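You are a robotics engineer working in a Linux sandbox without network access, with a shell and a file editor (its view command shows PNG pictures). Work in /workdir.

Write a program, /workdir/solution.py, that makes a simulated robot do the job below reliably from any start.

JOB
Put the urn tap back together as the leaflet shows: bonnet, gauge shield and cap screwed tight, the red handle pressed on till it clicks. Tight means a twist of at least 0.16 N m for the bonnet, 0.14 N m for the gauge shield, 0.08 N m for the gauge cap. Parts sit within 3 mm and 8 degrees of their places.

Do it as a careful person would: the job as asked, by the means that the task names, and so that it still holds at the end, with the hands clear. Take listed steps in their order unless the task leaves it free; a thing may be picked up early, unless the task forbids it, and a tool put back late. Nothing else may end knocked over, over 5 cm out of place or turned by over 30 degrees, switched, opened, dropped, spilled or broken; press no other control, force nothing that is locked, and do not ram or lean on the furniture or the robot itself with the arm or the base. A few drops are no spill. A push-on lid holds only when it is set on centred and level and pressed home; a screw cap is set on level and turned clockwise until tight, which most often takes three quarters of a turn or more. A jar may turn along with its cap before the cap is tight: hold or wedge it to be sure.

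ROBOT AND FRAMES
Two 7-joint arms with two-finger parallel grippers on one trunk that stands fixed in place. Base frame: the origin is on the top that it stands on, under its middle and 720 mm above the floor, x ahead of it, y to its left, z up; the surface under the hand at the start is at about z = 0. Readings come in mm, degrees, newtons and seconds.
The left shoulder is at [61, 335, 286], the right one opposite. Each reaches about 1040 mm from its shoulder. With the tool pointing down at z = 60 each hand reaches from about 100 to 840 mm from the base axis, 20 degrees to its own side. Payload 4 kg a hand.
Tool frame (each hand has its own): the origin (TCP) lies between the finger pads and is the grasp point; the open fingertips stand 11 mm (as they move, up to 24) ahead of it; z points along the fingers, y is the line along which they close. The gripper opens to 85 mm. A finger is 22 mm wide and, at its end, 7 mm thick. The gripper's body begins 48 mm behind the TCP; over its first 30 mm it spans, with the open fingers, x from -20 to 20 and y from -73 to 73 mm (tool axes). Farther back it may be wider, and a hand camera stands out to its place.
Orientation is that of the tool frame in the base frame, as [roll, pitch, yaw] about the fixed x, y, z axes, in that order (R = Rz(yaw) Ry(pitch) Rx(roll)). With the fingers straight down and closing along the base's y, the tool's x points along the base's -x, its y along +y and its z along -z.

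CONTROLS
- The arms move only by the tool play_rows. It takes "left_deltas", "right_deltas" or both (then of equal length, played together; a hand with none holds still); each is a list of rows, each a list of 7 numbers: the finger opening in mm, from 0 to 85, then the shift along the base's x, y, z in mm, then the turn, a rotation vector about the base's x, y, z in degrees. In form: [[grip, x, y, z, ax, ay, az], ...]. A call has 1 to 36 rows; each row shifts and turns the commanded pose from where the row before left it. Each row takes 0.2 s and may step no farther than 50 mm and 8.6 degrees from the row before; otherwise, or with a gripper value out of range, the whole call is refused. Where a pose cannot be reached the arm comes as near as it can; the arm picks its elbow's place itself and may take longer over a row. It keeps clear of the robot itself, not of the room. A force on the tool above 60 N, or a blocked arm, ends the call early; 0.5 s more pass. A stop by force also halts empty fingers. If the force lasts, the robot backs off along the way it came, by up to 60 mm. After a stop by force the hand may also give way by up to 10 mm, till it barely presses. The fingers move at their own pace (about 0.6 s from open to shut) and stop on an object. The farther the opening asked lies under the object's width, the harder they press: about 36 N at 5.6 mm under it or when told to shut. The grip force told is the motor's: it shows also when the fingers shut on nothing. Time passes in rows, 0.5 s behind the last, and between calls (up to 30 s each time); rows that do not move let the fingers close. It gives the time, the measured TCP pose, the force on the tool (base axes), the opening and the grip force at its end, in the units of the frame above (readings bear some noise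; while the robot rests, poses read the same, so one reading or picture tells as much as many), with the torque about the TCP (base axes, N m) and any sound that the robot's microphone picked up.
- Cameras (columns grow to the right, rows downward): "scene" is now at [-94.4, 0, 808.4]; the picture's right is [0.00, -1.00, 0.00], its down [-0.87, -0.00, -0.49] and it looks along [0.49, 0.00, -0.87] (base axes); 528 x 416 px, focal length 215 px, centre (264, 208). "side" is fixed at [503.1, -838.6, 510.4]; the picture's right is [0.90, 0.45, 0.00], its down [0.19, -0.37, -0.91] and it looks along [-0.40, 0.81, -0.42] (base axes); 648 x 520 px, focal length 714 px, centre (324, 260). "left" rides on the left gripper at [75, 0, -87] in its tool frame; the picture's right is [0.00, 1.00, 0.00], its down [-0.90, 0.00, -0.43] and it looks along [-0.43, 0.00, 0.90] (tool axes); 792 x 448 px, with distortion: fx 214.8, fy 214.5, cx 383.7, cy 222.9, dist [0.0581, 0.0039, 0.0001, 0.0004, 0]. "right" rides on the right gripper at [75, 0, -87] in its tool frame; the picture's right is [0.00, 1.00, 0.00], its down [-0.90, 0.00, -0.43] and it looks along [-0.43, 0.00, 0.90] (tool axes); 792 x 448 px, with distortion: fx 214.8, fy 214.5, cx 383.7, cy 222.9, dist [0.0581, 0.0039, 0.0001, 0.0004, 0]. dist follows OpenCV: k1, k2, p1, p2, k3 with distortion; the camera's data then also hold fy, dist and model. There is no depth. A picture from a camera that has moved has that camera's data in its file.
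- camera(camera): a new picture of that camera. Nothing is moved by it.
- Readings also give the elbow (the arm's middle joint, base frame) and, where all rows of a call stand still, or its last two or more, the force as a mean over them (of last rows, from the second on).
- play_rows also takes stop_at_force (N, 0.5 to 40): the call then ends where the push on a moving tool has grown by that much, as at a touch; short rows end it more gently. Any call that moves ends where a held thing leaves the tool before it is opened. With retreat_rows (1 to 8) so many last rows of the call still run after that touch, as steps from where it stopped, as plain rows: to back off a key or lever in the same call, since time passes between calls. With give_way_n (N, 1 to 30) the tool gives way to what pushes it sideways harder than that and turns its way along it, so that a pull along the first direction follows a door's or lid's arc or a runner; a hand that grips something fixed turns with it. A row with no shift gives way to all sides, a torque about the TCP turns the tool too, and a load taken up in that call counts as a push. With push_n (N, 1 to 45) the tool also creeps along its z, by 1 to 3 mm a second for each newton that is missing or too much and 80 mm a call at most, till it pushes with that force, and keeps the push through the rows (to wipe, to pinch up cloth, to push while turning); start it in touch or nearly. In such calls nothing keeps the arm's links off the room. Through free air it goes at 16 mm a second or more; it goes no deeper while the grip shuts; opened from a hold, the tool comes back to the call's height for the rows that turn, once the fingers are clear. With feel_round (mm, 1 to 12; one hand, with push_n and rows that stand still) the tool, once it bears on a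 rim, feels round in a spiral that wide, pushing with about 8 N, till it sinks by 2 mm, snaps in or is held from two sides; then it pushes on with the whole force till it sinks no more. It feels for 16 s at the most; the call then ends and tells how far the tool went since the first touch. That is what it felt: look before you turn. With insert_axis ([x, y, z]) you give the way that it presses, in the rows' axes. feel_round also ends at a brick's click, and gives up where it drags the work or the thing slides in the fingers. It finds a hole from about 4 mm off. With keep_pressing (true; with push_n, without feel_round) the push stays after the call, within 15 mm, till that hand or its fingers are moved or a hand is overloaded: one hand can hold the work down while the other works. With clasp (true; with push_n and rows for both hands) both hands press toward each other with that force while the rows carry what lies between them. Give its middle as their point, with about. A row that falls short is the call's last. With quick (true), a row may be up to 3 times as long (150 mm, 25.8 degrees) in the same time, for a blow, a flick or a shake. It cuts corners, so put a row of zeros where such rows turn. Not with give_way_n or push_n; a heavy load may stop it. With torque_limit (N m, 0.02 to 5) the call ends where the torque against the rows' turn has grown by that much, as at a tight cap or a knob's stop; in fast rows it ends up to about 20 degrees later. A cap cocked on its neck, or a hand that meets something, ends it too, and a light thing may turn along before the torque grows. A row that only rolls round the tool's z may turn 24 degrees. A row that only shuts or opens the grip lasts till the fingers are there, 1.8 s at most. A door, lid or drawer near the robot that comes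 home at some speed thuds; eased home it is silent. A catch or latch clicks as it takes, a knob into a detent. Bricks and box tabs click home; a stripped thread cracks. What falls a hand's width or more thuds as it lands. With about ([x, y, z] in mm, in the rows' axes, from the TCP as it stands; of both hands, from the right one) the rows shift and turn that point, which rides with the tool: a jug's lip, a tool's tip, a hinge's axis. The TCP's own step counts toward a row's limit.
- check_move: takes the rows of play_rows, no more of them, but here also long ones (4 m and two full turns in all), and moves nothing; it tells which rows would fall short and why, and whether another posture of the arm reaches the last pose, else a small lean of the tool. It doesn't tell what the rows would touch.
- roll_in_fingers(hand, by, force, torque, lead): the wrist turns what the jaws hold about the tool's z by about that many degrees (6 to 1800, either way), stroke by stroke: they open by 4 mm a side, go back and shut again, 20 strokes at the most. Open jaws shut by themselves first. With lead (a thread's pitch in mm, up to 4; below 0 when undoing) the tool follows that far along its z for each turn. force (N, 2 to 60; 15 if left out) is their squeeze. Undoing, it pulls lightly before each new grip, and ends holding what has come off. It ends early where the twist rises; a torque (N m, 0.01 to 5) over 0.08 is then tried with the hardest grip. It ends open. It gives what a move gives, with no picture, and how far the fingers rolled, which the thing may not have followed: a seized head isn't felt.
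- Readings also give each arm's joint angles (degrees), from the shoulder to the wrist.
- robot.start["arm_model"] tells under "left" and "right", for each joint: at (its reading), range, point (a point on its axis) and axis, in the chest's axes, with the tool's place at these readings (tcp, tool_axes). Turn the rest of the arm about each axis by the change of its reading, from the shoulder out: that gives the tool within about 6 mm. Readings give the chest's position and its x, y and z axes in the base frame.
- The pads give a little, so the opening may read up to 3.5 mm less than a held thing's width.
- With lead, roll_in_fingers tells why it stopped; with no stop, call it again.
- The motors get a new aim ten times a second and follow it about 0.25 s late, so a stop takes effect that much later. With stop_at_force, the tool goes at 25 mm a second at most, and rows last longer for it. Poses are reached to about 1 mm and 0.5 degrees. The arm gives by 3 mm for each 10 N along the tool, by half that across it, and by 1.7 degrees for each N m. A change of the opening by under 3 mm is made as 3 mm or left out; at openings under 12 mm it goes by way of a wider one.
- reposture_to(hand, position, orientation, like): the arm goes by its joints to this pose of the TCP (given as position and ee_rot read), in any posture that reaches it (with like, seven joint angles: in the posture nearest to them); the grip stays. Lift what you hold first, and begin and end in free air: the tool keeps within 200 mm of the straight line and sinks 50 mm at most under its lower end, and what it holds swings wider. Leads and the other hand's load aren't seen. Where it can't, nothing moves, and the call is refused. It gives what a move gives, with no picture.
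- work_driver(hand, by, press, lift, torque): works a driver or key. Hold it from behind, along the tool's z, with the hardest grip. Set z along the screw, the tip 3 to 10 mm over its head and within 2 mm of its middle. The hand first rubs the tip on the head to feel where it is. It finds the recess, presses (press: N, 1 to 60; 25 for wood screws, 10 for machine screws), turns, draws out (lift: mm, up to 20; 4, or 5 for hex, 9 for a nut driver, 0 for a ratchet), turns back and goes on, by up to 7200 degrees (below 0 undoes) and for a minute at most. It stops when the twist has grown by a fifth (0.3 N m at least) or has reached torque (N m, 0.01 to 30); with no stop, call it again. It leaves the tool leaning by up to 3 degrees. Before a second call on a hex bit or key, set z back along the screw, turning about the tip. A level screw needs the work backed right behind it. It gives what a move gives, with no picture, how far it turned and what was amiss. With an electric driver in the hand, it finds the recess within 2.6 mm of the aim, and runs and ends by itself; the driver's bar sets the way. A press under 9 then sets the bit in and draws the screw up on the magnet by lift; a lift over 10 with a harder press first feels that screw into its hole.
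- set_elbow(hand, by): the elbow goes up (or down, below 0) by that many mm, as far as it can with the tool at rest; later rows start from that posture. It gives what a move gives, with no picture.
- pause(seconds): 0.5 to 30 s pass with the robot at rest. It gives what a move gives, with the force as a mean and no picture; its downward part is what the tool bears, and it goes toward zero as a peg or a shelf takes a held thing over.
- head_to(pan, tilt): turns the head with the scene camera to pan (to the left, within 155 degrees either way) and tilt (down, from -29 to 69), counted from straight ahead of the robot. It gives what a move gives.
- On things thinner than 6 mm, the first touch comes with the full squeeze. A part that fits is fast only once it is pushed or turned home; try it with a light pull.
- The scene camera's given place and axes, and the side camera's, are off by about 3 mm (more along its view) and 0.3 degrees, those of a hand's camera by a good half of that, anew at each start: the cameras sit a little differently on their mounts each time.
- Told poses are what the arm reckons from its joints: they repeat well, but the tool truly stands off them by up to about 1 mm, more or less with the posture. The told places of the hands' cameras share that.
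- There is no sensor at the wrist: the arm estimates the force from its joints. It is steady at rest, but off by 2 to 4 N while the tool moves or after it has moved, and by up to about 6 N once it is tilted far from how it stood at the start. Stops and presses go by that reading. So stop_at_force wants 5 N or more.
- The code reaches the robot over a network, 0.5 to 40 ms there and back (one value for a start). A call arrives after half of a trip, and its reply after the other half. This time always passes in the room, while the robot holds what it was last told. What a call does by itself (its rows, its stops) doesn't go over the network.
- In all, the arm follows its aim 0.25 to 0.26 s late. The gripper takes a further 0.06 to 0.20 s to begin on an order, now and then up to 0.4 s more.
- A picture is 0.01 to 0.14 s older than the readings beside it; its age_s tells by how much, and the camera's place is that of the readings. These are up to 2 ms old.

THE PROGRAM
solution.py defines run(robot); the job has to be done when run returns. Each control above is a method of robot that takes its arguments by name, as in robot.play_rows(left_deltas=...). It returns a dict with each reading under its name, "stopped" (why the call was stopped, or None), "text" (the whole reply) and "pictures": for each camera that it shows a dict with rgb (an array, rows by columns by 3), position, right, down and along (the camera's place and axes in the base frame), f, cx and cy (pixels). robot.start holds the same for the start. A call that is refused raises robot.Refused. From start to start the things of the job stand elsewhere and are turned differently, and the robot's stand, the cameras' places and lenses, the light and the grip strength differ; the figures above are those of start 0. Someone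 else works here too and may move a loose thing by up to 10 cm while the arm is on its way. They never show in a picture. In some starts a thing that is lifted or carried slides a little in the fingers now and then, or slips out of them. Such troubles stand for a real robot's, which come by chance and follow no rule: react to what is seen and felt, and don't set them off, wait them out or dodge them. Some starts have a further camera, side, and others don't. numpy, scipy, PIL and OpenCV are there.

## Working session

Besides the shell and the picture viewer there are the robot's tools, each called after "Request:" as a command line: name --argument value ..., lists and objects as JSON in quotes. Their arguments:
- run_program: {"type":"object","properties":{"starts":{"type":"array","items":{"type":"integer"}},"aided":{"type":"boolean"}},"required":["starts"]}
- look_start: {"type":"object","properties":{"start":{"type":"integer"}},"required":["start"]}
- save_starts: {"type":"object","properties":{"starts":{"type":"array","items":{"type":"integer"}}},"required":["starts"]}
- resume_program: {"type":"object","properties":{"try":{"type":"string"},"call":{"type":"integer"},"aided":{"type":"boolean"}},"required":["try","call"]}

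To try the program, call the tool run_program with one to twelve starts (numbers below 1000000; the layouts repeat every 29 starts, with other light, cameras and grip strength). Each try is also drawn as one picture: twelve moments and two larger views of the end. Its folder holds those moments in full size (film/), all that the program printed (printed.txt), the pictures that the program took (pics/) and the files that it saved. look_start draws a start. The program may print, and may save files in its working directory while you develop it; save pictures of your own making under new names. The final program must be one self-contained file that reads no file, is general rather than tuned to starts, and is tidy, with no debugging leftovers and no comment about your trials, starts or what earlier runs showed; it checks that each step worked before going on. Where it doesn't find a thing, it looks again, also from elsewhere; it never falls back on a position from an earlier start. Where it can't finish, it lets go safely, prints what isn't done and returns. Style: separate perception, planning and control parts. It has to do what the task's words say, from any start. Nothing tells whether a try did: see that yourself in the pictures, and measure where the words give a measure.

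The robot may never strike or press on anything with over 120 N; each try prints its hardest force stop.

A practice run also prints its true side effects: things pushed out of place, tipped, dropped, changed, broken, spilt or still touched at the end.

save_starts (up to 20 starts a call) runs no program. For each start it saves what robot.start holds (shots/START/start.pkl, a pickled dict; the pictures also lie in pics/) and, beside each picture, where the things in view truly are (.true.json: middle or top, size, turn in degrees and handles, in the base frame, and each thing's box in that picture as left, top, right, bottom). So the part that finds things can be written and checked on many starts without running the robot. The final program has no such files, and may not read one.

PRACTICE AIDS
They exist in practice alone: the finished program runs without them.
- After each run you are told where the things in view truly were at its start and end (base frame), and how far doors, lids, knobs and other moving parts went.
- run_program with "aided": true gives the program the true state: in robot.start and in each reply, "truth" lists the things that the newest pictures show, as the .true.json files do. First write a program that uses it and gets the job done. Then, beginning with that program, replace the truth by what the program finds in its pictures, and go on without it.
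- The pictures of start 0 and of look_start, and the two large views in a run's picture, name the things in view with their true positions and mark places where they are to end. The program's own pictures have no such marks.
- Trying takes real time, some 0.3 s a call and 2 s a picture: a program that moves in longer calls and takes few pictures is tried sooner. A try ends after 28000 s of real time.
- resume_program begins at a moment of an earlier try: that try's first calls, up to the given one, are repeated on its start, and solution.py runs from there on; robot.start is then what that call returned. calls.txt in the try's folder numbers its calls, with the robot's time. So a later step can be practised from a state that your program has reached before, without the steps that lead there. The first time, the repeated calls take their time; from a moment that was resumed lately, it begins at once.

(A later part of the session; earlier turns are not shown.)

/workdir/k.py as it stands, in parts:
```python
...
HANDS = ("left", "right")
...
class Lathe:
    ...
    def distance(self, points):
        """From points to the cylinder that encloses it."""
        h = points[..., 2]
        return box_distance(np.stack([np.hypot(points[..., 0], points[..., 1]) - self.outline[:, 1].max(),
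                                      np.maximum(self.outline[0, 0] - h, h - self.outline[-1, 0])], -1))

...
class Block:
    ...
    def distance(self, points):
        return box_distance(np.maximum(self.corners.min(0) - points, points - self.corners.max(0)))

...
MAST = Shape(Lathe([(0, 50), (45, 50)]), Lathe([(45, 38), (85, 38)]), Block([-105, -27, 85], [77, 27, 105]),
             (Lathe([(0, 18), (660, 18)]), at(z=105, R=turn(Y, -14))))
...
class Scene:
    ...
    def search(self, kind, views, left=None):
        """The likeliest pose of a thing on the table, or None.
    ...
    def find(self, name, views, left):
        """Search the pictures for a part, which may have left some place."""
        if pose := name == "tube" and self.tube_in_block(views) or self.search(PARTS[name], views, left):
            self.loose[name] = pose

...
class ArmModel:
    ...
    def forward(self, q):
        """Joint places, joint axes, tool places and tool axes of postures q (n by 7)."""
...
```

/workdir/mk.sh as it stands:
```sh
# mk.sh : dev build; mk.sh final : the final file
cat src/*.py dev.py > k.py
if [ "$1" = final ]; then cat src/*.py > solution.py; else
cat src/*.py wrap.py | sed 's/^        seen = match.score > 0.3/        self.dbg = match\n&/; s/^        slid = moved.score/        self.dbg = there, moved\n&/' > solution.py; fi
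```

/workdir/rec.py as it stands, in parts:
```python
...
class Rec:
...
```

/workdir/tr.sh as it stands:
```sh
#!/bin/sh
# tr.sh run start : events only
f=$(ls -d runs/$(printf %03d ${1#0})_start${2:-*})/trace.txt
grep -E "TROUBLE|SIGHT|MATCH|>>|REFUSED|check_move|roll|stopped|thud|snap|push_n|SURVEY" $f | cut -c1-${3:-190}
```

```bash
cd /workdir && sh mk.sh final && cat > t130.py <<'EOF'
from rec import *
import re
R=Rec(61,79); A=R.A
print({h:(A[h].foot,A[h].shoulder,A[h].low,A[h].high) for h in HANDS}, R.start['head pan, tilt'])
rows=[]
for f in sorted(glob.glob('runs/0[56]*/trace.txt')):
    L=open(f).read().split('\n'); part=None; prev=None; seq=[]
    for l in L:
        if '=====' in l: part=l.split()[-1]
        m=re.search(r' ([lr]) (play|roll).* q (\[[^\]]*\])',l)
        if not m: continue
        h='left' if m[1]=='l' else 'right'; q=np.array(eval(m[3]),float); e=A[h].forward(q)[0][0,3]; t=float(l.split()[1])
        if m[2]=='roll':
            if not seq: seq=[prev]
            seq.append((t,q,e))
        elif seq:
            rows.append((min(MAST.distance(s[2][None])[0] for s in seq),f[5:16],part,h[0],seq)); seq=[]
        prev=(t,q,e)
rows.sort(key=lambda r:r[0])
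print(len(rows), np.percentile([r[0] for r in rows],[0,5,25,50,75,100]).round())
for r in rows[:14]+rows[60::25]:
    print('%.0f'%r[0],*r[1:4],' | '.join('%ds q1 %d q7 %d e %s'%(s[0]-r[4][max(i-1,0)][0],s[1][0],s[1][6],s[2].round().astype(int)) for i,s in enumerate(r[4])))
EOF
python t130.py
cat > solution.py <<'EOF'
def run(robot):
    def show(tag, r):
        print(tag, r["t"], r["right_position"], r["right_ee_rot"], r["right_joint angles"], "elbow", r["right_elbow"], "F", r["right_wrist_force"], "w", r["right_width"], "|", r.get("stopped"), "|", r.get("text", "")[r.get("text", "").find("head pan"):][:500].replace("\n", " "))
    show("start", robot.start); print({k: v for k, v in robot.start.items() if k in ("fingers rolled", "strokes", "stopped")})
    r = robot.check_move(right_deltas=[[58, 0, 0, 40, 0, 0, 0]]); print(r["text"][:600])
    show("roll", robot.roll_in_fingers(hand="right", by=120, force=30, torque=0.3, lead=2))
    show("up", robot.play_rows(right_deltas=[[58, 0, 0, 3, 0, 0, 0]] * 1))
    for by in (60, 60):
        try: show("elbow", robot.set_elbow(hand="right", by=by))
        except robot.Refused as e: print("refused", e)
        r = robot.check_move(right_deltas=[[58, 0, 0, 40, 0, 0, 0]]); print(r["text"][:600])
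EOF
```

```text
{'left': (array([ 59.97, 330.12,   0.  ]), array([ 59.97, 330.12, 285.8 ]), array([-175., -126., -175.,    2., -175., -117., -175.]), array([175., 126., 175., 145., 175., 117., 175.])), 'right': (array([  60.23, -329.88,    0.  ]), array([  60.23, -329.88,  285.8 ]), array([-175., -126., -175.,    2., -175., -117., -175.]), array([175., 126., 175., 145., 175., 117., 175.]))} [-2.5, 67.9]
137 [104. 233. 268. 363. 388. 451.]
104 059_start68 bonnet r 0s q1 40 q7 -28 e [ 213 -209  659] | 57s q1 107 q7 -172 e [-13 -59 599] | 44s q1 74 q7 -70 e [ 117 -153  663] | 31s q1 80 q7 -102 e [ 100 -140  660] | 12s q1 81 q7 -107 e [  96 -140  659]
142 059_start57 bonnet l 0s q1 -96 q7 35 e [ 63 141 662] | 34s q1 -84 q7 89 e [ 21 105 640] | 39s q1 -97 q7 175 e [ 66 142 662] | 45s q1 -81 q7 113 e [  7  89 627] | 12s q1 -82 q7 118 e [ 12  95 632]
170 061_start82 shield l 0s q1 -41 q7 51 e [-118  188  639] | 33s q1 2 q7 41 e [ 47 339 706] | 33s q1 17 q7 80 e [ 44 343 706] | 36s q1 21 q7 4 e [ 52 341 706] | 11s q1 21 q7 6 e [ 52 341 706]
180 051_start53 bonnet r 0s q1 58 q7 -32 e [230 -71 570] | 35s q1 70 q7 -56 e [163 -63 595] | 36s q1 81 q7 -82 e [110 -52 598] | 31s q1 88 q7 -115 e [ 76 -47 597] | 12s q1 87 q7 -114 e [ 81 -48 597]
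211 061_start82 bonnet r 0s q1 68 q7 -18 e [176 -58 585] | 34s q1 75 q7 -50 e [141 -50 589] | 35s q1 81 q7 -83 e [111 -42 588] | 38s q1 70 q7 -16 e [169 -49 579] | 11s q1 70 q7 -16 e [169 -49 579]
225 050_start9/ bonnet r 0s q1 54 q7 -12 e [ 223 -116  610] | 34s q1 62 q7 -42 e [ 186 -105  618] | 35s q1 72 q7 -70 e [144 -90 622] | 31s q1 79 q7 -103 e [115 -75 616] | 12s q1 80 q7 -108 e [111 -74 616]
227 059_start54 bonnet r 0s q1 34 q7 -29 e [ 236 -219  652] | 35s q1 62 q7 -40 e [ 148 -175  667] | 36s q1 72 q7 -68 e [ 121 -161  667] | 31s q1 87 q7 -122 e [  77 -130  656] | 11s q1 86 q7 -121 e [  81 -130  656]
234 050_start11 bonnet r 0s q1 46 q7 -29 e [ 226 -167  636] | 34s q1 58 q7 -54 e [ 182 -145  643] | 35s q1 70 q7 -82 e [ 140 -128  646] | 30s q1 80 q7 -118 e [ 105 -109  642] | 12s q1 81 q7 -123 e [ 101 -109  641]
234 057_start64 bonnet r 0s q1 52 q7 -22 e [ 205 -154  640] | 34s q1 61 q7 -52 e [ 173 -138  643] | 34s q1 70 q7 -82 e [ 140 -128  646] | 30s q1 80 q7 -118 e [ 105 -110  642] | 12s q1 81 q7 -123 e [ 101 -109  641]
234 057_start63 bonnet r 0s q1 42 q7 -34 e [ 246 -171  628] | 34s q1 60 q7 -55 e [ 176 -140  643] | 34s q1 70 q7 -85 e [ 139 -128  646] | 30s q1 80 q7 -120 e [ 105 -110  642] | 12s q1 81 q7 -124 e [ 101 -109  642]
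236 061_start79 bonnet r 0s q1 36 q7 -32 e [ 232 -213  652] | 35s q1 60 q7 -48 e [ 157 -173  664] | 34s q1 69 q7 -80 e [ 132 -159  664] | 31s q1 84 q7 -122 e [  87 -131  656] | 12s q1 84 q7 -121 e [  87 -131  656]
242 057_start59 bonnet r 0s q1 40 q7 -36 e [ 256 -174  624] | 34s q1 58 q7 -54 e [ 182 -144  643] | 34s q1 68 q7 -84 e [ 146 -131  646] | 31s q1 77 q7 -116 e [ 116 -112  642] | 12s q1 79 q7 -124 e [ 109 -110  642]
242 056_start1/ bonnet r 0s q1 36 q7 -40 e [ 280 -179  611] | 34s q1 58 q7 -54 e [ 182 -145  643] | 34s q1 68 q7 -84 e [ 146 -131  646] | 31s q1 77 q7 -115 e [ 115 -119  646] | 12s q1 79 q7 -120 e [ 109 -110  642]
244 050_start8/ bonnet r 0s q1 32 q7 -43 e [ 331 -170  566] | 34s q1 57 q7 -53 e [ 199 -126  627] | 34s q1 68 q7 -84 e [ 158 -102  626] | 31s q1 76 q7 -117 e [127 -84 621] | 11s q1 76 q7 -116 e [127 -84 621]
356 051_start33 cap l 0s q1 48 q7 -20 e [191 194 662] | 23s q1 26 q7 171 e [337 206 577] | 43s q1 41 q7 55 e [221 200 652] | 30s q1 34 q7 102 e [261 204 633] | 11s q1 34 q7 102 e [261 204 633]
373 061_start79 cap r 0s q1 19 q7 -6 e [ 134 -312  700] | 34s q1 30 q7 -42 e [ 124 -300  701] | 33s q1 37 q7 -80 e [ 109 -301  703] | 39s q1 30 q7 -14 e [ 118 -304  702] | 12s q1 31 q7 -17 e [ 117 -303  702]
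398 059_start70 cap l 0s q1 28 q7 -9 e [175 277 687] | 24s q1 4 q7 172 e [364 321 577] | 43s q1 13 q7 58 e [230 299 669] | 30s q1 8 q7 93 e [271 310 650] | 12s q1 8 q7 98 e [277 309 646]
439 059_start66 shield l 0s q1 16 q7 -21 e [235 288 666] | 23s q1 6 q7 168 e [392 307 544] | 42s q1 19 q7 60 e [233 279 666] | 28s q1 10 q7 99 e [289 299 638] | 11s q1 10 q7 100 e [289 299 638]
```

Request:
resume_program --try "060_start79" --call 228

```text
start 79: the program ran to its end; ended at 393 s after 7 calls; force stops 0; side effects: none; picture: runs/063_start79/film.png
truly, at the start (base frame, mm): seat cup middle [126.0, 103.0, 11.0], turned 56.0 degrees; valve stem middle [95.0, 149.0, 26.0], turned -137.0 degrees; valve spring middle [212.0, -227.0, 8.0], turned -175.0 degrees; gauge seal middle [89.0, -128.0, 4.0], turned -31.0 degrees; sight tube middle [292.0, 118.0, 54.0], turned -91.0 degrees; bonnet middle [167.0, 175.0, 21.0], turned -121.0 degrees; tap handle middle [370.0, 238.0, 9.0], turned -138.0 degrees; gauge shield middle [116.0, 27.0, 14.0], turned 138.0 degrees; gauge cap middle [102.0, -30.0, 8.0], turned 136.0 degrees; leaflet middle [442.0, -70.0, 133.0], turned -93.0 degrees; draining block middle [292.0, 143.0, 9.0], turned -91.0 degrees
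truly, at the end (base frame, mm): valve stem middle [231.0, -12.0, 92.0], turned -168.0 degrees; gauge seal middle [89.0, -128.0, 4.0], turned -31.0 degrees; sight tube middle [292.0, 118.0, 54.0], turned -91.0 degrees; bonnet middle [230.0, -11.0, 89.0], turned 14.0 degrees; tap handle middle [370.0, 238.0, 9.0], turned -138.0 degrees; gauge shield middle [116.0, 27.0, 14.0], turned 138.0 degrees; gauge cap middle [102.0, -30.0, 8.0], turned 136.0 degrees; draining block middle [292.0, 143.0, 9.0], turned -91.0 degrees; leaflet middle [442.0, -70.0, 133.0], turned -93.0 degrees; folded blue t-shirt middle [160.0, 542.0, 31.0], turned -89.0 degrees; folded blue t-shirt middle [161.0, 534.0, 10.0], turned -92.0 degrees; spacer bush middle [336.0, -403.0, 8.0], turned -91.0 degrees; jet block middle [222.0, -431.0, 8.0], turned -91.0 degrees
start 367.0 [230.6, -11.8, 99.1] [179.2, 1.0, -171.7] [110.8, 45.3, 75.9, 122.3, -55.0, 57.6, -175.9] elbow [-38.1, -42.8, 577.1] F [-0.9, 0.0, 0.4] w 40.8 | the arm has no room for the strokes | head pan, tilt: [-2.5, 67.9] fingers rolled: 212.0 strokes: 8 stopped: the arm has no room for the strokes
{'stopped': 'the arm has no room for the strokes', 'fingers rolled': 212.0, 'strokes': 8}
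right hand would fall short: row 1 (row 1: the arm would meet the robot's body; short by 40.0 mm and 0.0 degrees; another posture of the arm reaches the last pose)
roll 390.3 [230.7, -11.8, 99.1] [179.3, 1.0, -171.7] [110.8, 45.3, 75.9, 122.3, -54.9, 57.6, -175.9] elbow [-38.1, -42.8, 577.1] F [-0.9, 0.2, 0.1] w 40.8 | the arm has no room for the strokes | head pan, tilt: [-2.5, 67.9] fingers rolled: 3.0 strokes: 3 stopped: the arm has no room for the strokes
up 391.6 [230.7, -11.8, 99.1] [179.3, 1.0, -171.7] [110.8, 45.3, 75.9, 122.3, -54.9, 57.6, -175.9] elbow [-38.1, -42.8, 577.1] F [-0.8, 0.0, 0.0] w 58.8 | None | head pan, tilt: [-2.5, 67.9]
elbow 392.4 [230.7, -11.8, 99.1] [179.3, 1.0, -171.7] [110.8, 45.3, 75.9, 122.3, -54.9, 57.6, -175.9] elbow [-38.1, -42.8, 577.1] F [-0.9, 0.0, 0.0] w 58.8 | None | head pan, tilt: [-2.5, 67.9]
right hand would fall short: row 1 (row 1: the arm would meet the robot's body; short by 40.0 mm and 0.0 degrees; another posture of the arm reaches the last pose)
elbow 393.2 [230.7, -11.8, 99.1] [179.3, 1.0, -171.7] [110.8, 45.3, 75.9, 122.3, -54.9, 57.6, -175.9] elbow [-38.1, -42.8, 577.1] F [-0.9, 0.0, 0.1] w 58.8 | None | head pan, tilt: [-2.5, 67.9]
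right hand would fall short: row 1 (row 1: the arm would meet the robot's body; short by 40.0 mm and 0.0 degrees; another posture of the arm reaches the last pose)
```

```bash
cd /workdir && cat > solution.py <<'EOF'
import numpy as np
def run(robot):
    def show(tag, r):
        print(tag, r["t"], r["right_position"], r["right_ee_rot"], r["right_joint angles"], "elbow", r["right_elbow"], "F", r["right_wrist_force"], "w", r["right_width"], r["right_grasp_force"], "|", r.get("text", "")[r.get("text", "").find("head pan")+28:][:300].replace("\n", " "))
        return r
    r = show("open", robot.play_rows(right_deltas=[[58, 0, 0, 0, 0, 0, 0]]))
    for row in ([0,0,0,0,0,20],[0,0,0,0,0,5],[3,0,0,0,0,0],[0,-3,0,0,0,0]):
        print(row, robot.check_move(right_deltas=[[58, *row]])["text"][:200])
    r = show("back", robot.play_rows(right_deltas=[[58, 0, 0, 0, 0, 0, 8]] * 3))
    q = np.array(r["right_joint angles"]); usual = np.array([62, 25, 0, 121, 0, 34, -120])
    for k in range(3):
        rot = list(r["right_ee_rot"]); rot[2] += 20
        try:
            r = show("repo", robot.reposture_to(hand="right", position=r["right_position"], orientation=rot, like=(q + 0.2 * (usual - q)).tolist()))
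            q = np.array(r["right_joint angles"])
        except robot.Refused as e: print("refused", e)
        print(robot.check_move(right_deltas=[[58, 0, 0, 40, 0, 0, 0]])["text"][:200])
EOF
```

```text
(no output)
```

Request:
resume_program --try "060_start79" --call 228

```text
start 79: the program ran to its end; ended at 373 s after 12 calls; force stops 0; side effects: none; picture: runs/064_start79/film.png
truly, at the start (base frame, mm): seat cup middle [126.0, 103.0, 11.0], turned 56.0 degrees; valve stem middle [95.0, 149.0, 26.0], turned -137.0 degrees; valve spring middle [212.0, -227.0, 8.0], turned -175.0 degrees; gauge seal middle [89.0, -128.0, 4.0], turned -31.0 degrees; sight tube middle [292.0, 118.0, 54.0], turned -91.0 degrees; bonnet middle [167.0, 175.0, 21.0], turned -121.0 degrees; tap handle middle [370.0, 238.0, 9.0], turned -138.0 degrees; gauge shield middle [116.0, 27.0, 14.0], turned 138.0 degrees; gauge cap middle [102.0, -30.0, 8.0], turned 136.0 degrees; leaflet middle [442.0, -70.0, 133.0], turned -93.0 degrees; draining block middle [292.0, 143.0, 9.0], turned -91.0 degrees
truly, at the end (base frame, mm): valve stem middle [231.0, -12.0, 92.0], turned -168.0 degrees; gauge seal middle [89.0, -128.0, 4.0], turned -31.0 degrees; sight tube middle [292.0, 118.0, 54.0], turned -91.0 degrees; bonnet middle [230.0, -11.0, 89.0], turned 14.0 degrees; tap handle middle [370.0, 238.0, 9.0], turned -138.0 degrees; gauge shield middle [116.0, 27.0, 14.0], turned 138.0 degrees; gauge cap middle [102.0, -30.0, 8.0], turned 136.0 degrees; draining block middle [292.0, 143.0, 9.0], turned -91.0 degrees; leaflet middle [442.0, -70.0, 133.0], turned -93.0 degrees; folded blue t-shirt middle [160.0, 542.0, 31.0], turned -89.0 degrees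; folded blue t-shirt middle [161.0, 534.0, 10.0], turned -92.0 degrees; spacer bush middle [336.0, -403.0, 8.0], turned -91.0 degrees; jet block middle [222.0, -431.0, 8.0], turned -91.0 degrees
open 367.9 [230.6, -11.8, 99.0] [179.2, 1.0, -171.7] [110.8, 45.3, 75.9, 122.4, -55.0, 57.5, -175.9] elbow [-38.1, -42.8, 577.1] F [-0.7, -0.1, 0.1] w 58.8 0.0 | 
[0, 0, 0, 0, 0, 20] every row is in reach
[0, 0, 0, 0, 0, 5] every row is in reach
[3, 0, 0, 0, 0, 0] every row is in reach
[0, -3, 0, 0, 0, 0] every row is in reach
back 369.1 [230.6, -11.8, 99.0] [179.1, 1.0, -147.5] [108.1, 41.1, 70.1, 122.4, -51.6, 53.1, -155.0] elbow [-18.1, -59.9, 599.1] F [-1.2, -1.8, -1.0] w 58.8 0.0 | 
repo 370.5 [230.8, -12.1, 98.6] [179.1, 1.0, -127.4] [100.2, 33.5, 55.4, 122.1, -41.9, 44.6, -145.1] elbow [26.0, -96.0, 634.2] F [-1.1, -1.8, -1.3] w 58.4 0.1 | 
every row is in reach
repo 371.8 [230.8, -12.1, 98.2] [179.1, 0.9, -107.4] [91.3, 29.4, 41.9, 121.4, -32.5, 40.0, -134.9] elbow [61.9, -120.0, 650.1] F [-1.7, -0.4, -0.6] w 58.4 0.0 | 
every row is in reach
repo 373.2 [230.8, -12.6, 98.2] [179.2, 0.9, -87.6] [81.4, 26.7, 27.9, 120.8, -22.5, 37.1, -125.4] elbow [95.2, -141.1, 660.0] F [-1.0, -0.4, -0.4] w 58.4 0.0 | 
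every row is in reach
```

```bash
cd /workdir && cat > solution.py <<'EOF'
import numpy as np
def run(robot):
    def show(tag, r):
        print(tag, r["t"], r["right_position"], r["right_ee_rot"], np.round(r["right_joint angles"]).astype(int).tolist(), "e", np.round(r["right_elbow"]), "F", r["right_wrist_force"], "w", r["right_width"], r["right_grasp_force"], "|", r.get("text", "")[r.get("text", "").find("head pan")+28:][:300].replace("\n", " "))
        return r
    def back(r, yaw):
        d = (yaw - r["right_ee_rot"][2] + 180) % 360 - 180
        if abs(d) > 150: d = d % 360 if yaw > 60 else d % -360
        n = int(abs(d) / 20) + 1
        return show("   back", robot.play_rows(right_deltas=[[r["right_width"], 0, 0, 0, 0, 0, d / (3 * n)]] * (3 * n)))
    for i in range(14):
        r = show("roll", robot.roll_in_fingers(hand="right", by=110, force=30, torque=0.3, lead=2))
        if r["stopped"] and r["fingers rolled"] < 20: break
        back(r, 110)
    for i in range(14):
        back(r, 0)
        r = show("undo", robot.roll_in_fingers(hand="right", by=-110, force=30, torque=1, lead=2))
        if r["stopped"]: break
EOF
```

```text
(no output)
```

Request:
resume_program --try "060_start79" --call 227

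```text
start 79: the program ran to its end; ended at 632 s after 49 calls; force stops 0; side effects: none; picture: runs/065_start79/film.png
truly, at the start (base frame, mm): seat cup middle [126.0, 103.0, 11.0], turned 56.0 degrees; valve stem middle [95.0, 149.0, 26.0], turned -137.0 degrees; valve spring middle [212.0, -227.0, 8.0], turned -175.0 degrees; gauge seal middle [89.0, -128.0, 4.0], turned -31.0 degrees; sight tube middle [292.0, 118.0, 54.0], turned -91.0 degrees; bonnet middle [167.0, 175.0, 21.0], turned -121.0 degrees; tap handle middle [370.0, 238.0, 9.0], turned -138.0 degrees; gauge shield middle [116.0, 27.0, 14.0], turned 138.0 degrees; gauge cap middle [102.0, -30.0, 8.0], turned 136.0 degrees; leaflet middle [442.0, -70.0, 133.0], turned -93.0 degrees; draining block middle [292.0, 143.0, 9.0], turned -91.0 degrees
truly, at the end (base frame, mm): valve stem middle [231.0, -12.0, 92.0], turned -168.0 degrees; gauge seal middle [89.0, -128.0, 4.0], turned -31.0 degrees; sight tube middle [292.0, 118.0, 54.0], turned -91.0 degrees; bonnet middle [230.0, -11.0, 91.0], turned -30.0 degrees; tap handle middle [370.0, 238.0, 9.0], turned -138.0 degrees; gauge shield middle [116.0, 27.0, 14.0], turned 138.0 degrees; gauge cap middle [102.0, -30.0, 8.0], turned 136.0 degrees; draining block middle [292.0, 143.0, 9.0], turned -91.0 degrees; leaflet middle [442.0, -70.0, 133.0], turned -93.0 degrees; folded blue t-shirt middle [160.0, 542.0, 31.0], turned -89.0 degrees; folded blue t-shirt middle [161.0, 534.0, 10.0], turned -92.0 degrees; wash jet middle [178.0, -409.0, 17.0], turned -91.0 degrees; spacer bush middle [336.0, -403.0, 8.0], turned -91.0 degrees; jet block middle [222.0, -431.0, 8.0], turned -91.0 degrees
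 540.0 [230.5, -11.8, 98.2] [-178.9, -0.3, -0.3] [61, 25, 0, 121, 0, 33, -61] e [ 150. -177.  667.] F [-1.3, 1.4, -0.4] w 60.8 0.0 | 
undo 547.9 [231.2, -11.8, 98.8] [179.0, -0.9, 110.1] [39, 29, -31, 120, 25, 36, 24] e [ 219. -211.  657.] F [-1.5, 0.4, -0.5] w 59.6 0.0 |  fingers rolled: -110.0 strokes: 2
   back 552.0 [230.8, -12.2, 98.7] [179.2, -0.8, -0.4] [63, 26, 1, 119, 1, 35, -64] e [ 147. -170.  665.] F [-1.5, 0.1, 0.7] w 59.6 0.1 | 
undo 559.8 [229.4, -10.3, 99.5] [179.5, 0.9, 109.6] [41, 29, -30, 118, 24, 39, 23] e [ 218. -203.  655.] F [0.2, -1.8, 1.2] w 60.4 0.1 |  fingers rolled: -110.0 strokes: 2
   back 564.0 [229.6, -10.4, 99.2] [179.6, 1.2, -0.1] [60, 26, -1, 118, -1, 36, -61] e [ 155. -172.  664.] F [-0.9, 0.3, 1.4] w 60.4 0.1 | 
undo 572.0 [230.5, -12.3, 98.7] [-179.1, -0.1, 110.2] [38, 30, -31, 118, 23, 39, 26] e [ 226. -208.  653.] F [-2.1, -0.1, -0.6] w 60.8 0.2 |  fingers rolled: -110.0 strokes: 2
   back 576.1 [230.9, -11.6, 99.0] [-179.1, 0.1, 0.0] [61, 25, 0, 120, -1, 34, -61] e [ 151. -177.  667.] F [-3.3, 1.0, 0.0] w 60.8 0.1 | 
undo 583.9 [230.0, -11.7, 99.9] [179.6, -1.0, 110.1] [38, 29, -31, 120, 24, 37, 25] e [ 221. -212.  656.] F [-2.4, 0.5, 0.8] w 60.0 0.0 |  fingers rolled: -110.0 strokes: 2
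   back 588.0 [230.6, -11.8, 99.0] [179.5, -0.8, -0.1] [63, 25, 1, 120, 1, 35, -63] e [ 147. -171.  666.] F [-2.4, 0.0, -0.2] w 60.0 0.0 | 
undo 595.9 [230.2, -11.4, 99.2] [179.3, 0.8, 109.7] [41, 29, -30, 119, 24, 38, 23] e [ 217. -203.  655.] F [-2.0, -1.0, 1.3] w 60.4 0.1 |  fingers rolled: -110.0 strokes: 2
   back 600.0 [230.1, -11.5, 99.0] [179.4, 0.7, 0.2] [61, 26, 0, 119, 0, 36, -61] e [ 153. -172.  664.] F [-2.2, -0.5, -0.2] w 60.4 0.0 | 
undo 608.1 [230.6, -11.7, 99.5] [-179.0, 0.5, 110.2] [39, 30, -31, 118, 23, 40, 25] e [ 226. -206.  652.] F [-3.3, -0.2, 1.7] w 60.8 0.0 |  fingers rolled: -110.0 strokes: 2
   back 612.2 [230.6, -11.7, 99.5] [-178.8, 0.4, 0.1] [60, 25, -1, 120, -1, 34, -60] e [ 153. -178.  667.] F [-2.6, 0.3, 0.1] w 60.8 0.0 | 
undo 620.1 [229.9, -11.9, 99.4] [-179.7, -0.9, 109.8] [38, 29, -31, 119, 23, 37, 25] e [ 223. -212.  655.] F [-2.0, -0.1, 1.8] w 60.0 0.0 |  fingers rolled: -110.0 strokes: 2
   back 624.2 [230.2, -12.4, 99.7] [-179.8, -1.1, 0.2] [63, 25, 1, 120, 1, 34, -63] e [ 146. -175.  667.] F [-2.3, 0.0, 0.4] w 60.0 0.0 | 
undo 632.0 [229.8, -11.2, 99.8] [179.0, 0.1, 110.3] [40, 29, -30, 119, 25, 37, 23] e [ 216. -207.  657.] F [-2.1, -0.3, 0.3] w 60.4 0.0 |  fingers rolled: -110.0 strokes: 2
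```

```bash
cd /workdir && sh mk.sh final; grep -v back runs/065_start79/printed.txt | head -22 | cut -c1-250; grep -l "'by': -1500" runs/*/trace.txt | head; grep -h -A3 "'by': -1500" runs/*/trace.txt | cut -c1-260 | head -12
```

```text
roll 332.0 [229.7, -12.4, 99.5] [-178.7, 0.6, -51.6] [65, 24, 4, 121, -3, 33, -110] e [ 140. -174.  668.] F [-2.5, 0.4, 1.0] w 58.8 0.1 |  fingers rolled: 110.0 strokes: 2
roll 345.7 [230.0, -12.1, 98.7] [178.5, 0.9, 0.3] [56, 27, -7, 118, 5, 38, -66] e [ 168. -177.  662.] F [-3.1, 0.6, -0.6] w 60.8 0.1 |  fingers rolled: 110.0 strokes: 2
roll 357.8 [229.0, -11.3, 98.9] [179.8, -1.6, 0.0] [61, 25, -2, 120, 4, 34, -67] e [ 150. -175.  667.] F [-2.0, 0.4, 0.2] w 59.6 0.1 |  fingers rolled: 110.0 strokes: 2
roll 369.4 [230.4, -12.1, 98.3] [-178.3, 0.1, -0.1] [58, 25, -4, 121, 1, 33, -62] e [ 158. -183.  667.] F [-1.8, -0.2, 0.2] w 60.4 0.1 |  fingers rolled: 110.0 strokes: 2
roll 381.4 [230.7, -11.9, 97.7] [179.4, 1.5, -0.1] [58, 26, -3, 118, 1, 37, -62] e [ 163. -175.  663.] F [-3.0, 0.0, 1.0] w 60.8 0.0 |  fingers rolled: 110.0 strokes: 2
roll 393.4 [229.9, -11.3, 97.2] [178.7, -0.9, 0.1] [62, 26, -1, 119, 3, 36, -66] e [ 151. -169.  664.] F [-1.2, -0.1, 0.8] w 58.8 0.0 |  fingers rolled: 110.0 strokes: 2
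roll 405.4 [231.2, -11.0, 97.1] [-178.6, -0.7, 0.0] [60, 25, -2, 121, 1, 32, -63] e [ 153. -178.  667.] F [-2.3, 0.2, -0.6] w 60.4 0.0 |  fingers rolled: 110.0 strokes: 2
roll 417.3 [231.4, -11.7, 96.6] [-179.9, 1.8, 0.1] [58, 26, -3, 119, -1, 36, -60] e [ 163. -175.  663.] F [-2.3, -0.3, -0.5] w 60.8 0.1 |  fingers rolled: 110.0 strokes: 2
roll 429.3 [229.7, -11.9, 96.5] [178.3, -0.4, -0.1] [62, 26, 0, 118, 2, 36, -65] e [ 151. -167.  663.] F [-0.9, 0.8, -1.2] w 58.8 0.0 |  fingers rolled: 110.0 strokes: 2
roll 448.8 [230.2, -11.6, 95.8] [-179.8, -1.3, 19.5] [58, 26, -6, 121, 6, 33, -48] e [ 160. -179.  666.] F [-3.0, 0.4, 0.1] w 60.8 0.0 |  fingers rolled: 72.0 strokes: 3 stopped: the twist at the wrist rose to the torque asked for
roll 464.4 [230.1, -11.6, 96.0] [-179.8, -1.4, 102.8] [38, 29, -30, 120, 23, 36, 19] e [ 223. -210.  655.] F [-1.8, -1.1, -0.3] w 60.8 0.1 |  fingers rolled: 2.0 strokes: 2 stopped: the twist at the wrist rose to the torque asked for
undo 476.4 [230.7, -11.1, 96.9] [178.8, 0.2, 110.1] [40, 29, -30, 120, 26, 37, 22] e [ 219. -205.  655.] F [-3.1, -0.6, -0.5] w 58.8 0.0 |  fingers rolled: -110.0 strokes: 2
undo 488.4 [230.2, -11.2, 98.0] [-179.2, 1.4, 109.8] [40, 30, -31, 117, 24, 40, 24] e [ 226. -201.  651.] F [-0.4, 0.6, 1.5] w 60.4 0.0 |  fingers rolled: -110.0 strokes: 2
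undo 500.0 [230.7, -12.1, 97.9] [-179.2, -0.9, 109.9] [37, 30, -32, 119, 24, 38, 25] e [ 229. -212.  653.] F [-1.0, 0.2, 0.2] w 60.8 0.0 |  fingers rolled: -110.0 strokes: 2
undo 511.9 [230.7, -11.5, 98.0] [178.6, -0.4, 109.9] [40, 29, -30, 120, 26, 36, 22] e [ 217. -207.  656.] F [-3.0, -0.4, -0.7] w 59.6 0.1 |  fingers rolled: -110.0 strokes: 2
undo 524.0 [230.1, -11.4, 97.6] [180.0, 1.2, 110.0] [40, 30, -30, 118, 25, 39, 23] e [ 221. -201.  652.] F [-1.4, -0.4, -0.1] w 60.4 0.1 |  fingers rolled: -110.0 strokes: 2
undo 535.9 [229.5, -12.0, 98.3] [-179.0, -0.5, 110.2] [37, 30, -32, 118, 23, 38, 26] e [ 228. -210.  652.] F [0.1, 2.2, 0.1] w 60.8 0.0 |  fingers rolled: -110.0 strokes: 2
undo 547.9 [231.2, -11.8, 98.8] [179.0, -0.9, 110.1] [39, 29, -31, 120, 25, 36, 24] e [ 219. -211.  657.] F [-1.5, 0.4, -0.5] w 59.6 0.0 |  fingers rolled: -110.0 strokes: 2
undo 559.8 [229.4, -10.3, 99.5] [179.5, 0.9, 109.6] [41, 29, -30, 118, 24, 39, 23] e [ 218. -203.  655.] F [0.2, -1.8, 1.2] w 60.4 0.1 |  fingers rolled: -110.0 strokes: 2
undo 572.0 [230.5, -12.3, 98.7] [-179.1, -0.1, 110.2] [38, 30, -31, 118, 23, 39, 26] e [ 226. -208.  653.] F [-2.1, -0.1, -0.6] w 60.8 0.2 |  fingers rolled: -110.0 strokes: 2
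undo 583.9 [230.0, -11.7, 99.9] [179.6, -1.0, 110.1] [38, 29, -31, 120, 24, 37, 25] e [ 221. -212.  656.] F [-2.4, 0.5, 0.8] w 60.0 0.0 |  fingers rolled: -110.0 strokes: 2
undo 595.9 [230.2, -11.4, 99.2] [179.3, 0.8, 109.7] [41, 29, -30, 119, 24, 38, 23] e [ 217. -203.  655.] F [-2.0, -1.0, 1.3] w 60.4 0.1 |  fingers rolled: -110.0 strokes: 2
```

```bash
cd /workdir && sh tr.sh 61 82 170 | awk '/=== seal/,/=== tube/' | grep -v SIGHT_LOAD | head -70; echo; sh tr.sh 61 79 170 | awk '/=== cap/,0' | grep -v -E "SIGHT_LOAD|roll" | head -40
```

```text
392  657.0 >> assemble =================== seal
401  687.2 >> take left cost 6.4 lean 39
402  687.2 E48 SIGHT 0.2s seal [ 59.1 -23.8   7. ] tilt 90 yaw 5 TRUE [66.0, -25.0, 4.0] tilt 0 (n402)
409  711.8 >> take right cost 16.5 lean 45
410  711.8 E49 SIGHT 0.3s seal [ 67.3 -24.6   3.9] tilt 0 yaw 5 TRUE [66.0, -25.0, 4.0] tilt 0 (n410)
417  738.2 >> take left cost 6.4 lean 39
418  738.2 E50 SIGHT 0.3s seal [ 58.8 -22.5   7. ] tilt 90 yaw -19 TRUE [66.0, -25.0, 4.0] tilt 0 (n418)
424  761.1 >> take right cost 6.4 lean 50
425  761.1 E51 SIGHT 0.3s seal [ 67.6 -25.    3.8] tilt 0 yaw -19 TRUE [66.0, -25.0, 4.0] tilt 0 (n425)
432  787.3 >> take left cost 6.3 lean 39
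433  787.3 E52 SIGHT 0.3s seal [ 58.9 -22.7   7. ] tilt 90 yaw -15 TRUE [66.0, -25.0, 4.0] tilt 0 (n433)
439  810.3 >> take right cost 6.9 lean 50
440  810.3 E53 SIGHT 0.3s seal [ 67.6 -24.9   4. ] tilt 0 yaw -15 TRUE [66.0, -25.0, 4.0] tilt 0 (n440)
447  836.8 >> take left cost 6.3 lean 39
448  836.8 E54 SIGHT 0.3s seal [ 58.8 -21.5   7. ] tilt 90 yaw -34 TRUE [66.0, -25.0, 4.0] tilt 0 (n448)
448  836.8 !! TROUBLE in assemble it could not be got into a good grip
448  836.8 >> recover 
449  837.8 >> assemble =================== seal
449  837.8 >> survey 
485  887.4 E55 SURVEY 7.2s wall 632.5 tap (array([160.3, 200.7,  -0.5]), np.float64(-90.7)) block [185.8 370.2   0.2]
489  909.0 >> take left cost 6.3 lean 39
490  909.0 E56 SIGHT 0.2s seal [ 58.8 -22.7   7. ] tilt 90 yaw -20 TRUE [66.0, -25.0, 4.0] tilt 0 (n490)
497  933.2 >> take right cost 6.2 lean 50
498  933.2 E57 SIGHT 0.3s seal [ 67.4 -24.9   3.9] tilt 0 yaw -20 TRUE [66.0, -25.0, 4.0] tilt 0 (n498)
505  958.9 >> take left cost 6.3 lean 39
506  958.9 E58 SIGHT 0.3s seal [ 58.9 -22.6   7.1] tilt 90 yaw -18 TRUE [66.0, -25.0, 4.0] tilt 0 (n506)
512  982.0 >> take right cost 6.5 lean 50
513  982.0 E59 SIGHT 0.3s seal [ 67.6 -25.1   4. ] tilt 0 yaw -18 TRUE [66.0, -25.0, 4.0] tilt 0 (n513)
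521 1009.6 >> take left cost 6.3 lean 39
522 1009.6 E60 SIGHT 0.3s seal [ 58.9 -22.6   7. ] tilt 90 yaw -19 TRUE [66.0, -25.0, 4.0] tilt 0 (n522)
528 1032.7 >> take right cost 6.4 lean 50
529 1032.7 E61 SIGHT 0.3s seal [ 67.5 -24.9   4. ] tilt 0 yaw -19 TRUE [66.0, -25.0, 4.0] tilt 0 (n529)
536 1057.4 >> take left cost 6.3 lean 39
537 1057.4 E62 SIGHT 0.3s seal [ 58.9 -22.8   7. ] tilt 90 yaw -19 TRUE [66.0, -25.0, 4.0] tilt 0 (n537)
537 1057.4 !! TROUBLE in assemble it could not be got into a good grip
537 1057.4 >> recover 
538 1058.5 >> assemble =================== seal
538 1058.5 >> survey 
574 1106.6 E63 SURVEY 6.5s wall 632.5 tap (array([160.3, 200.7,  -0.5]), np.float64(-90.7)) block [185.1 369.9   0.2]
578 1127.4 >> take left cost 6.4 lean 39
579 1127.4 E64 SIGHT 0.2s seal [ 59.  -22.2   7. ] tilt 90 yaw -22 TRUE [66.0, -25.0, 4.0] tilt 0 (n579)
586 1151.7 >> take right cost 6.2 lean 50
587 1151.7 E65 SIGHT 0.3s seal [ 67.4 -25.    4. ] tilt 0 yaw -22 TRUE [66.0, -25.0, 4.0] tilt 0 (n587)
594 1177.7 >> take left cost 6.3 lean 39
595 1177.7 E66 SIGHT 0.3s seal [ 58.9 -23.    7.1] tilt 90 yaw -4 TRUE [66.0, -25.0, 4.0] tilt 0 (n595)
598 1183.2 >> take left cost 8.3 lean 45
599 1183.2 E67 SIGHT 0.0s seal [ 58.9 -23.    7.1] tilt 90 yaw -4 TRUE [66.0, -25.0, 4.0] tilt 0 (n599)
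601 1185.0 E68 SIGHT 0.0s seal [ 58.9 -23.    7.1] tilt 90 yaw -4 TRUE [66.0, -25.0, 4.0] tilt 0 (n601)
607 1193.7 >> set_down 
608 1193.7 !! TROUBLE in set_down there is no place to put it down
608 1193.7 !! TROUBLE in assemble there is no place to put it down
608 1193.7 >> recover 
609 1202.0 >> set_down 
618 1213.7 >> assemble =================== seal
625 1239.8 >> take right cost 1.1 lean 0
626 1239.8 E72 SIGHT 1.0s seal [248.9  24.6   6.9] tilt 90 yaw 20 TRUE [249.0, 24.0, 7.0] tilt 90 (n626)
629 1244.5 >> take right cost 10.6 lean 20
630 1244.5 E73 SIGHT 0.5s seal [248.9  24.7   6.6] tilt 90 yaw -160 TRUE [249.0, 24.0, 7.0] tilt 90 (n630)
632 1246.7 E74 SIGHT 0.6s seal [248.9  24.7   7.1] tilt 90 yaw -162 TRUE [249.0, 24.0, 7.0] tilt 90 (n632)
638 1256.0 >> set_down 
653 1279.1 >> take right cost 7.5 lean 40
654 1279.1 E77 SIGHT 0.2s seal [ 49.7 160.9   6.7] tilt 90 yaw 137 TRUE [50.0, 160.0, 7.0] tilt 90 (n654)
656 1281.1 E78 SIGHT 0.5s seal [ 49.7 160.8   6.6] tilt 90 yaw 138 TRUE [50.0, 160.0, 7.0] tilt 90 (n656)
662 1290.6 >> set_down 
677 1321.3 >> take right cost 1.2 lean 0
678 1321.3 E81 SIGHT 0.1s seal [ 260.9 -111.7    4.1] tilt 0 yaw 47 TRUE [260.0, -111.0, 4.0] tilt 0 (n678)
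680 1323.4 E82 SIGHT 0.4s seal [ 260.9 -111.7    3.5] tilt 0 yaw 47 TRUE [260.0, -111.0, 4.0] tilt 0 (n680)
690 1337.8 >> lower 
693 1339.9 E85 SIGHT_TARGET 0.2s meets [159.2 132.7  90. ] rests [159.2 132.7  86.3] tap [160.3 200.6   0. ]
705 1350.2 >> inspect 

618 1020.0 >> assemble =================== cap
625 1037.6 >> take right cost 3.8 lean 1
626 1037.6 E78 SIGHT 0.8s cap [ 337.8 -469.9    7.7] tilt 180 yaw -0 TRUE [102.0, -30.0, 8.0] tilt 0 (n626)
628 1040.9 >> take right cost 8.6 lean 1
629 1040.9 E79 SIGHT 1.4s cap [ 334.8 -469.4    7.6] tilt 0 yaw 0 TRUE [102.0, -30.0, 8.0] tilt 0 (n629)
632 1045.0 >> take right cost 2.7 lean 0
633 1045.0 E80 SIGHT 1.4s cap [ 335.7 -469.1    7.5] tilt 0 yaw -0 TRUE [102.0, -30.0, 8.0] tilt 0 (n633)
635 1047.5 >> take right cost 2.5 lean 0
636 1047.5 E81 SIGHT 1.3s cap [ 336.5 -468.1    7.5] tilt 0 yaw -0 TRUE [102.0, -30.0, 8.0] tilt 0 (n636)
638 1050.0 >> take right cost 2.6 lean 0
639 1050.0 E82 SIGHT 1.4s cap [ 333.2 -465.8    7.5] tilt 0 yaw -0 TRUE [102.0, -30.0, 8.0] tilt 0 (n639)
643 1055.9 >> take right cost 3.8 lean 1
644 1055.9 E83 SIGHT 1.2s cap [ 337.4 -470.     7.7] tilt 180 yaw -0 TRUE [102.0, -30.0, 8.0] tilt 0 (n644)
646 1059.7 >> take right cost 8.6 lean 1
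647 1059.7 E84 SIGHT 1.5s cap [ 336.3 -468.7    7.6] tilt 0 yaw 0 TRUE [102.0, -30.0, 8.0] tilt 0 (n647)
647 1059.7 !! TROUBLE in assemble it could not be got into a good grip
647 1059.7 >> recover 
648 1061.9 >> assemble =================== cap
648 1061.9 >> survey 
684 1105.5 E85 SURVEY 3.4s wall 705.0 tap (array([231.1, -11.3,  -0.9]), np.float64(-90.6)) block [292.8 142.5   0.1]
688 1124.2 >> take left cost 5.4 lean 19
689 1124.2 E86 SIGHT 0.3s cap [102.8 -31.    7.9] tilt 0 yaw -0 TRUE [102.0, -30.0, 8.0] tilt 0 (n689)
691 1126.3 E87 SIGHT 0.9s cap [102.9 -31.4   8.6] tilt 0 yaw -0 TRUE [102.0, -30.0, 8.0] tilt 0 (n691)
697 1136.6 >> set_down 
715 1173.1 >> take right cost 0.4 lean 0
716 1173.1 E90 SIGHT 0.2s cap [198.6 100.2   7.6] tilt 0 yaw 60 TRUE [199.0, 101.0, 8.0] tilt 0 (n716)
718 1176.1 E91 SIGHT 0.9s cap [198.6 100.3   7. ] tilt 0 yaw 60 TRUE [199.0, 101.0, 8.0] tilt 0 (n718)
728 1191.8 >> lower 
731 1193.9 E94 SIGHT_TARGET 0.5s meets [229.1 -80.3 177.5] rests [229.1 -80.3 176.5] tap [229.8 -12.3  -0.5]
746 1323.1 >> inspect 
753 1328.3 MATCH score 0.58 col 0.82 off [1.  1.1 3.8] | [230.  -79.2 182.8] tilt 1 yaw -91 TRUE [229.0, -79.0, 180.0] tilt 0 (n753)
753 1328.3 E96 SIGHT_FITTED 0.2s cap False | [230.  -79.2 182.8] tilt 1 yaw -91 TRUE [229.0, -79.0, 180.0] tilt 0 (n753)
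760 1336.3 MATCH score 0.87 col 0.62 off [0.4 1.1 0.7] | [229.4 -79.  179.6] tilt 1 yaw -91 TRUE [229.0, -79.0, 180.0] tilt 0 (n760)
760 1336.3 E97 SIGHT_FITTED 0.2s cap True | [229.  -80.2 179. ] tilt 0 yaw -91 TRUE [229.0, -79.0, 180.0] tilt 0 (n760)
```

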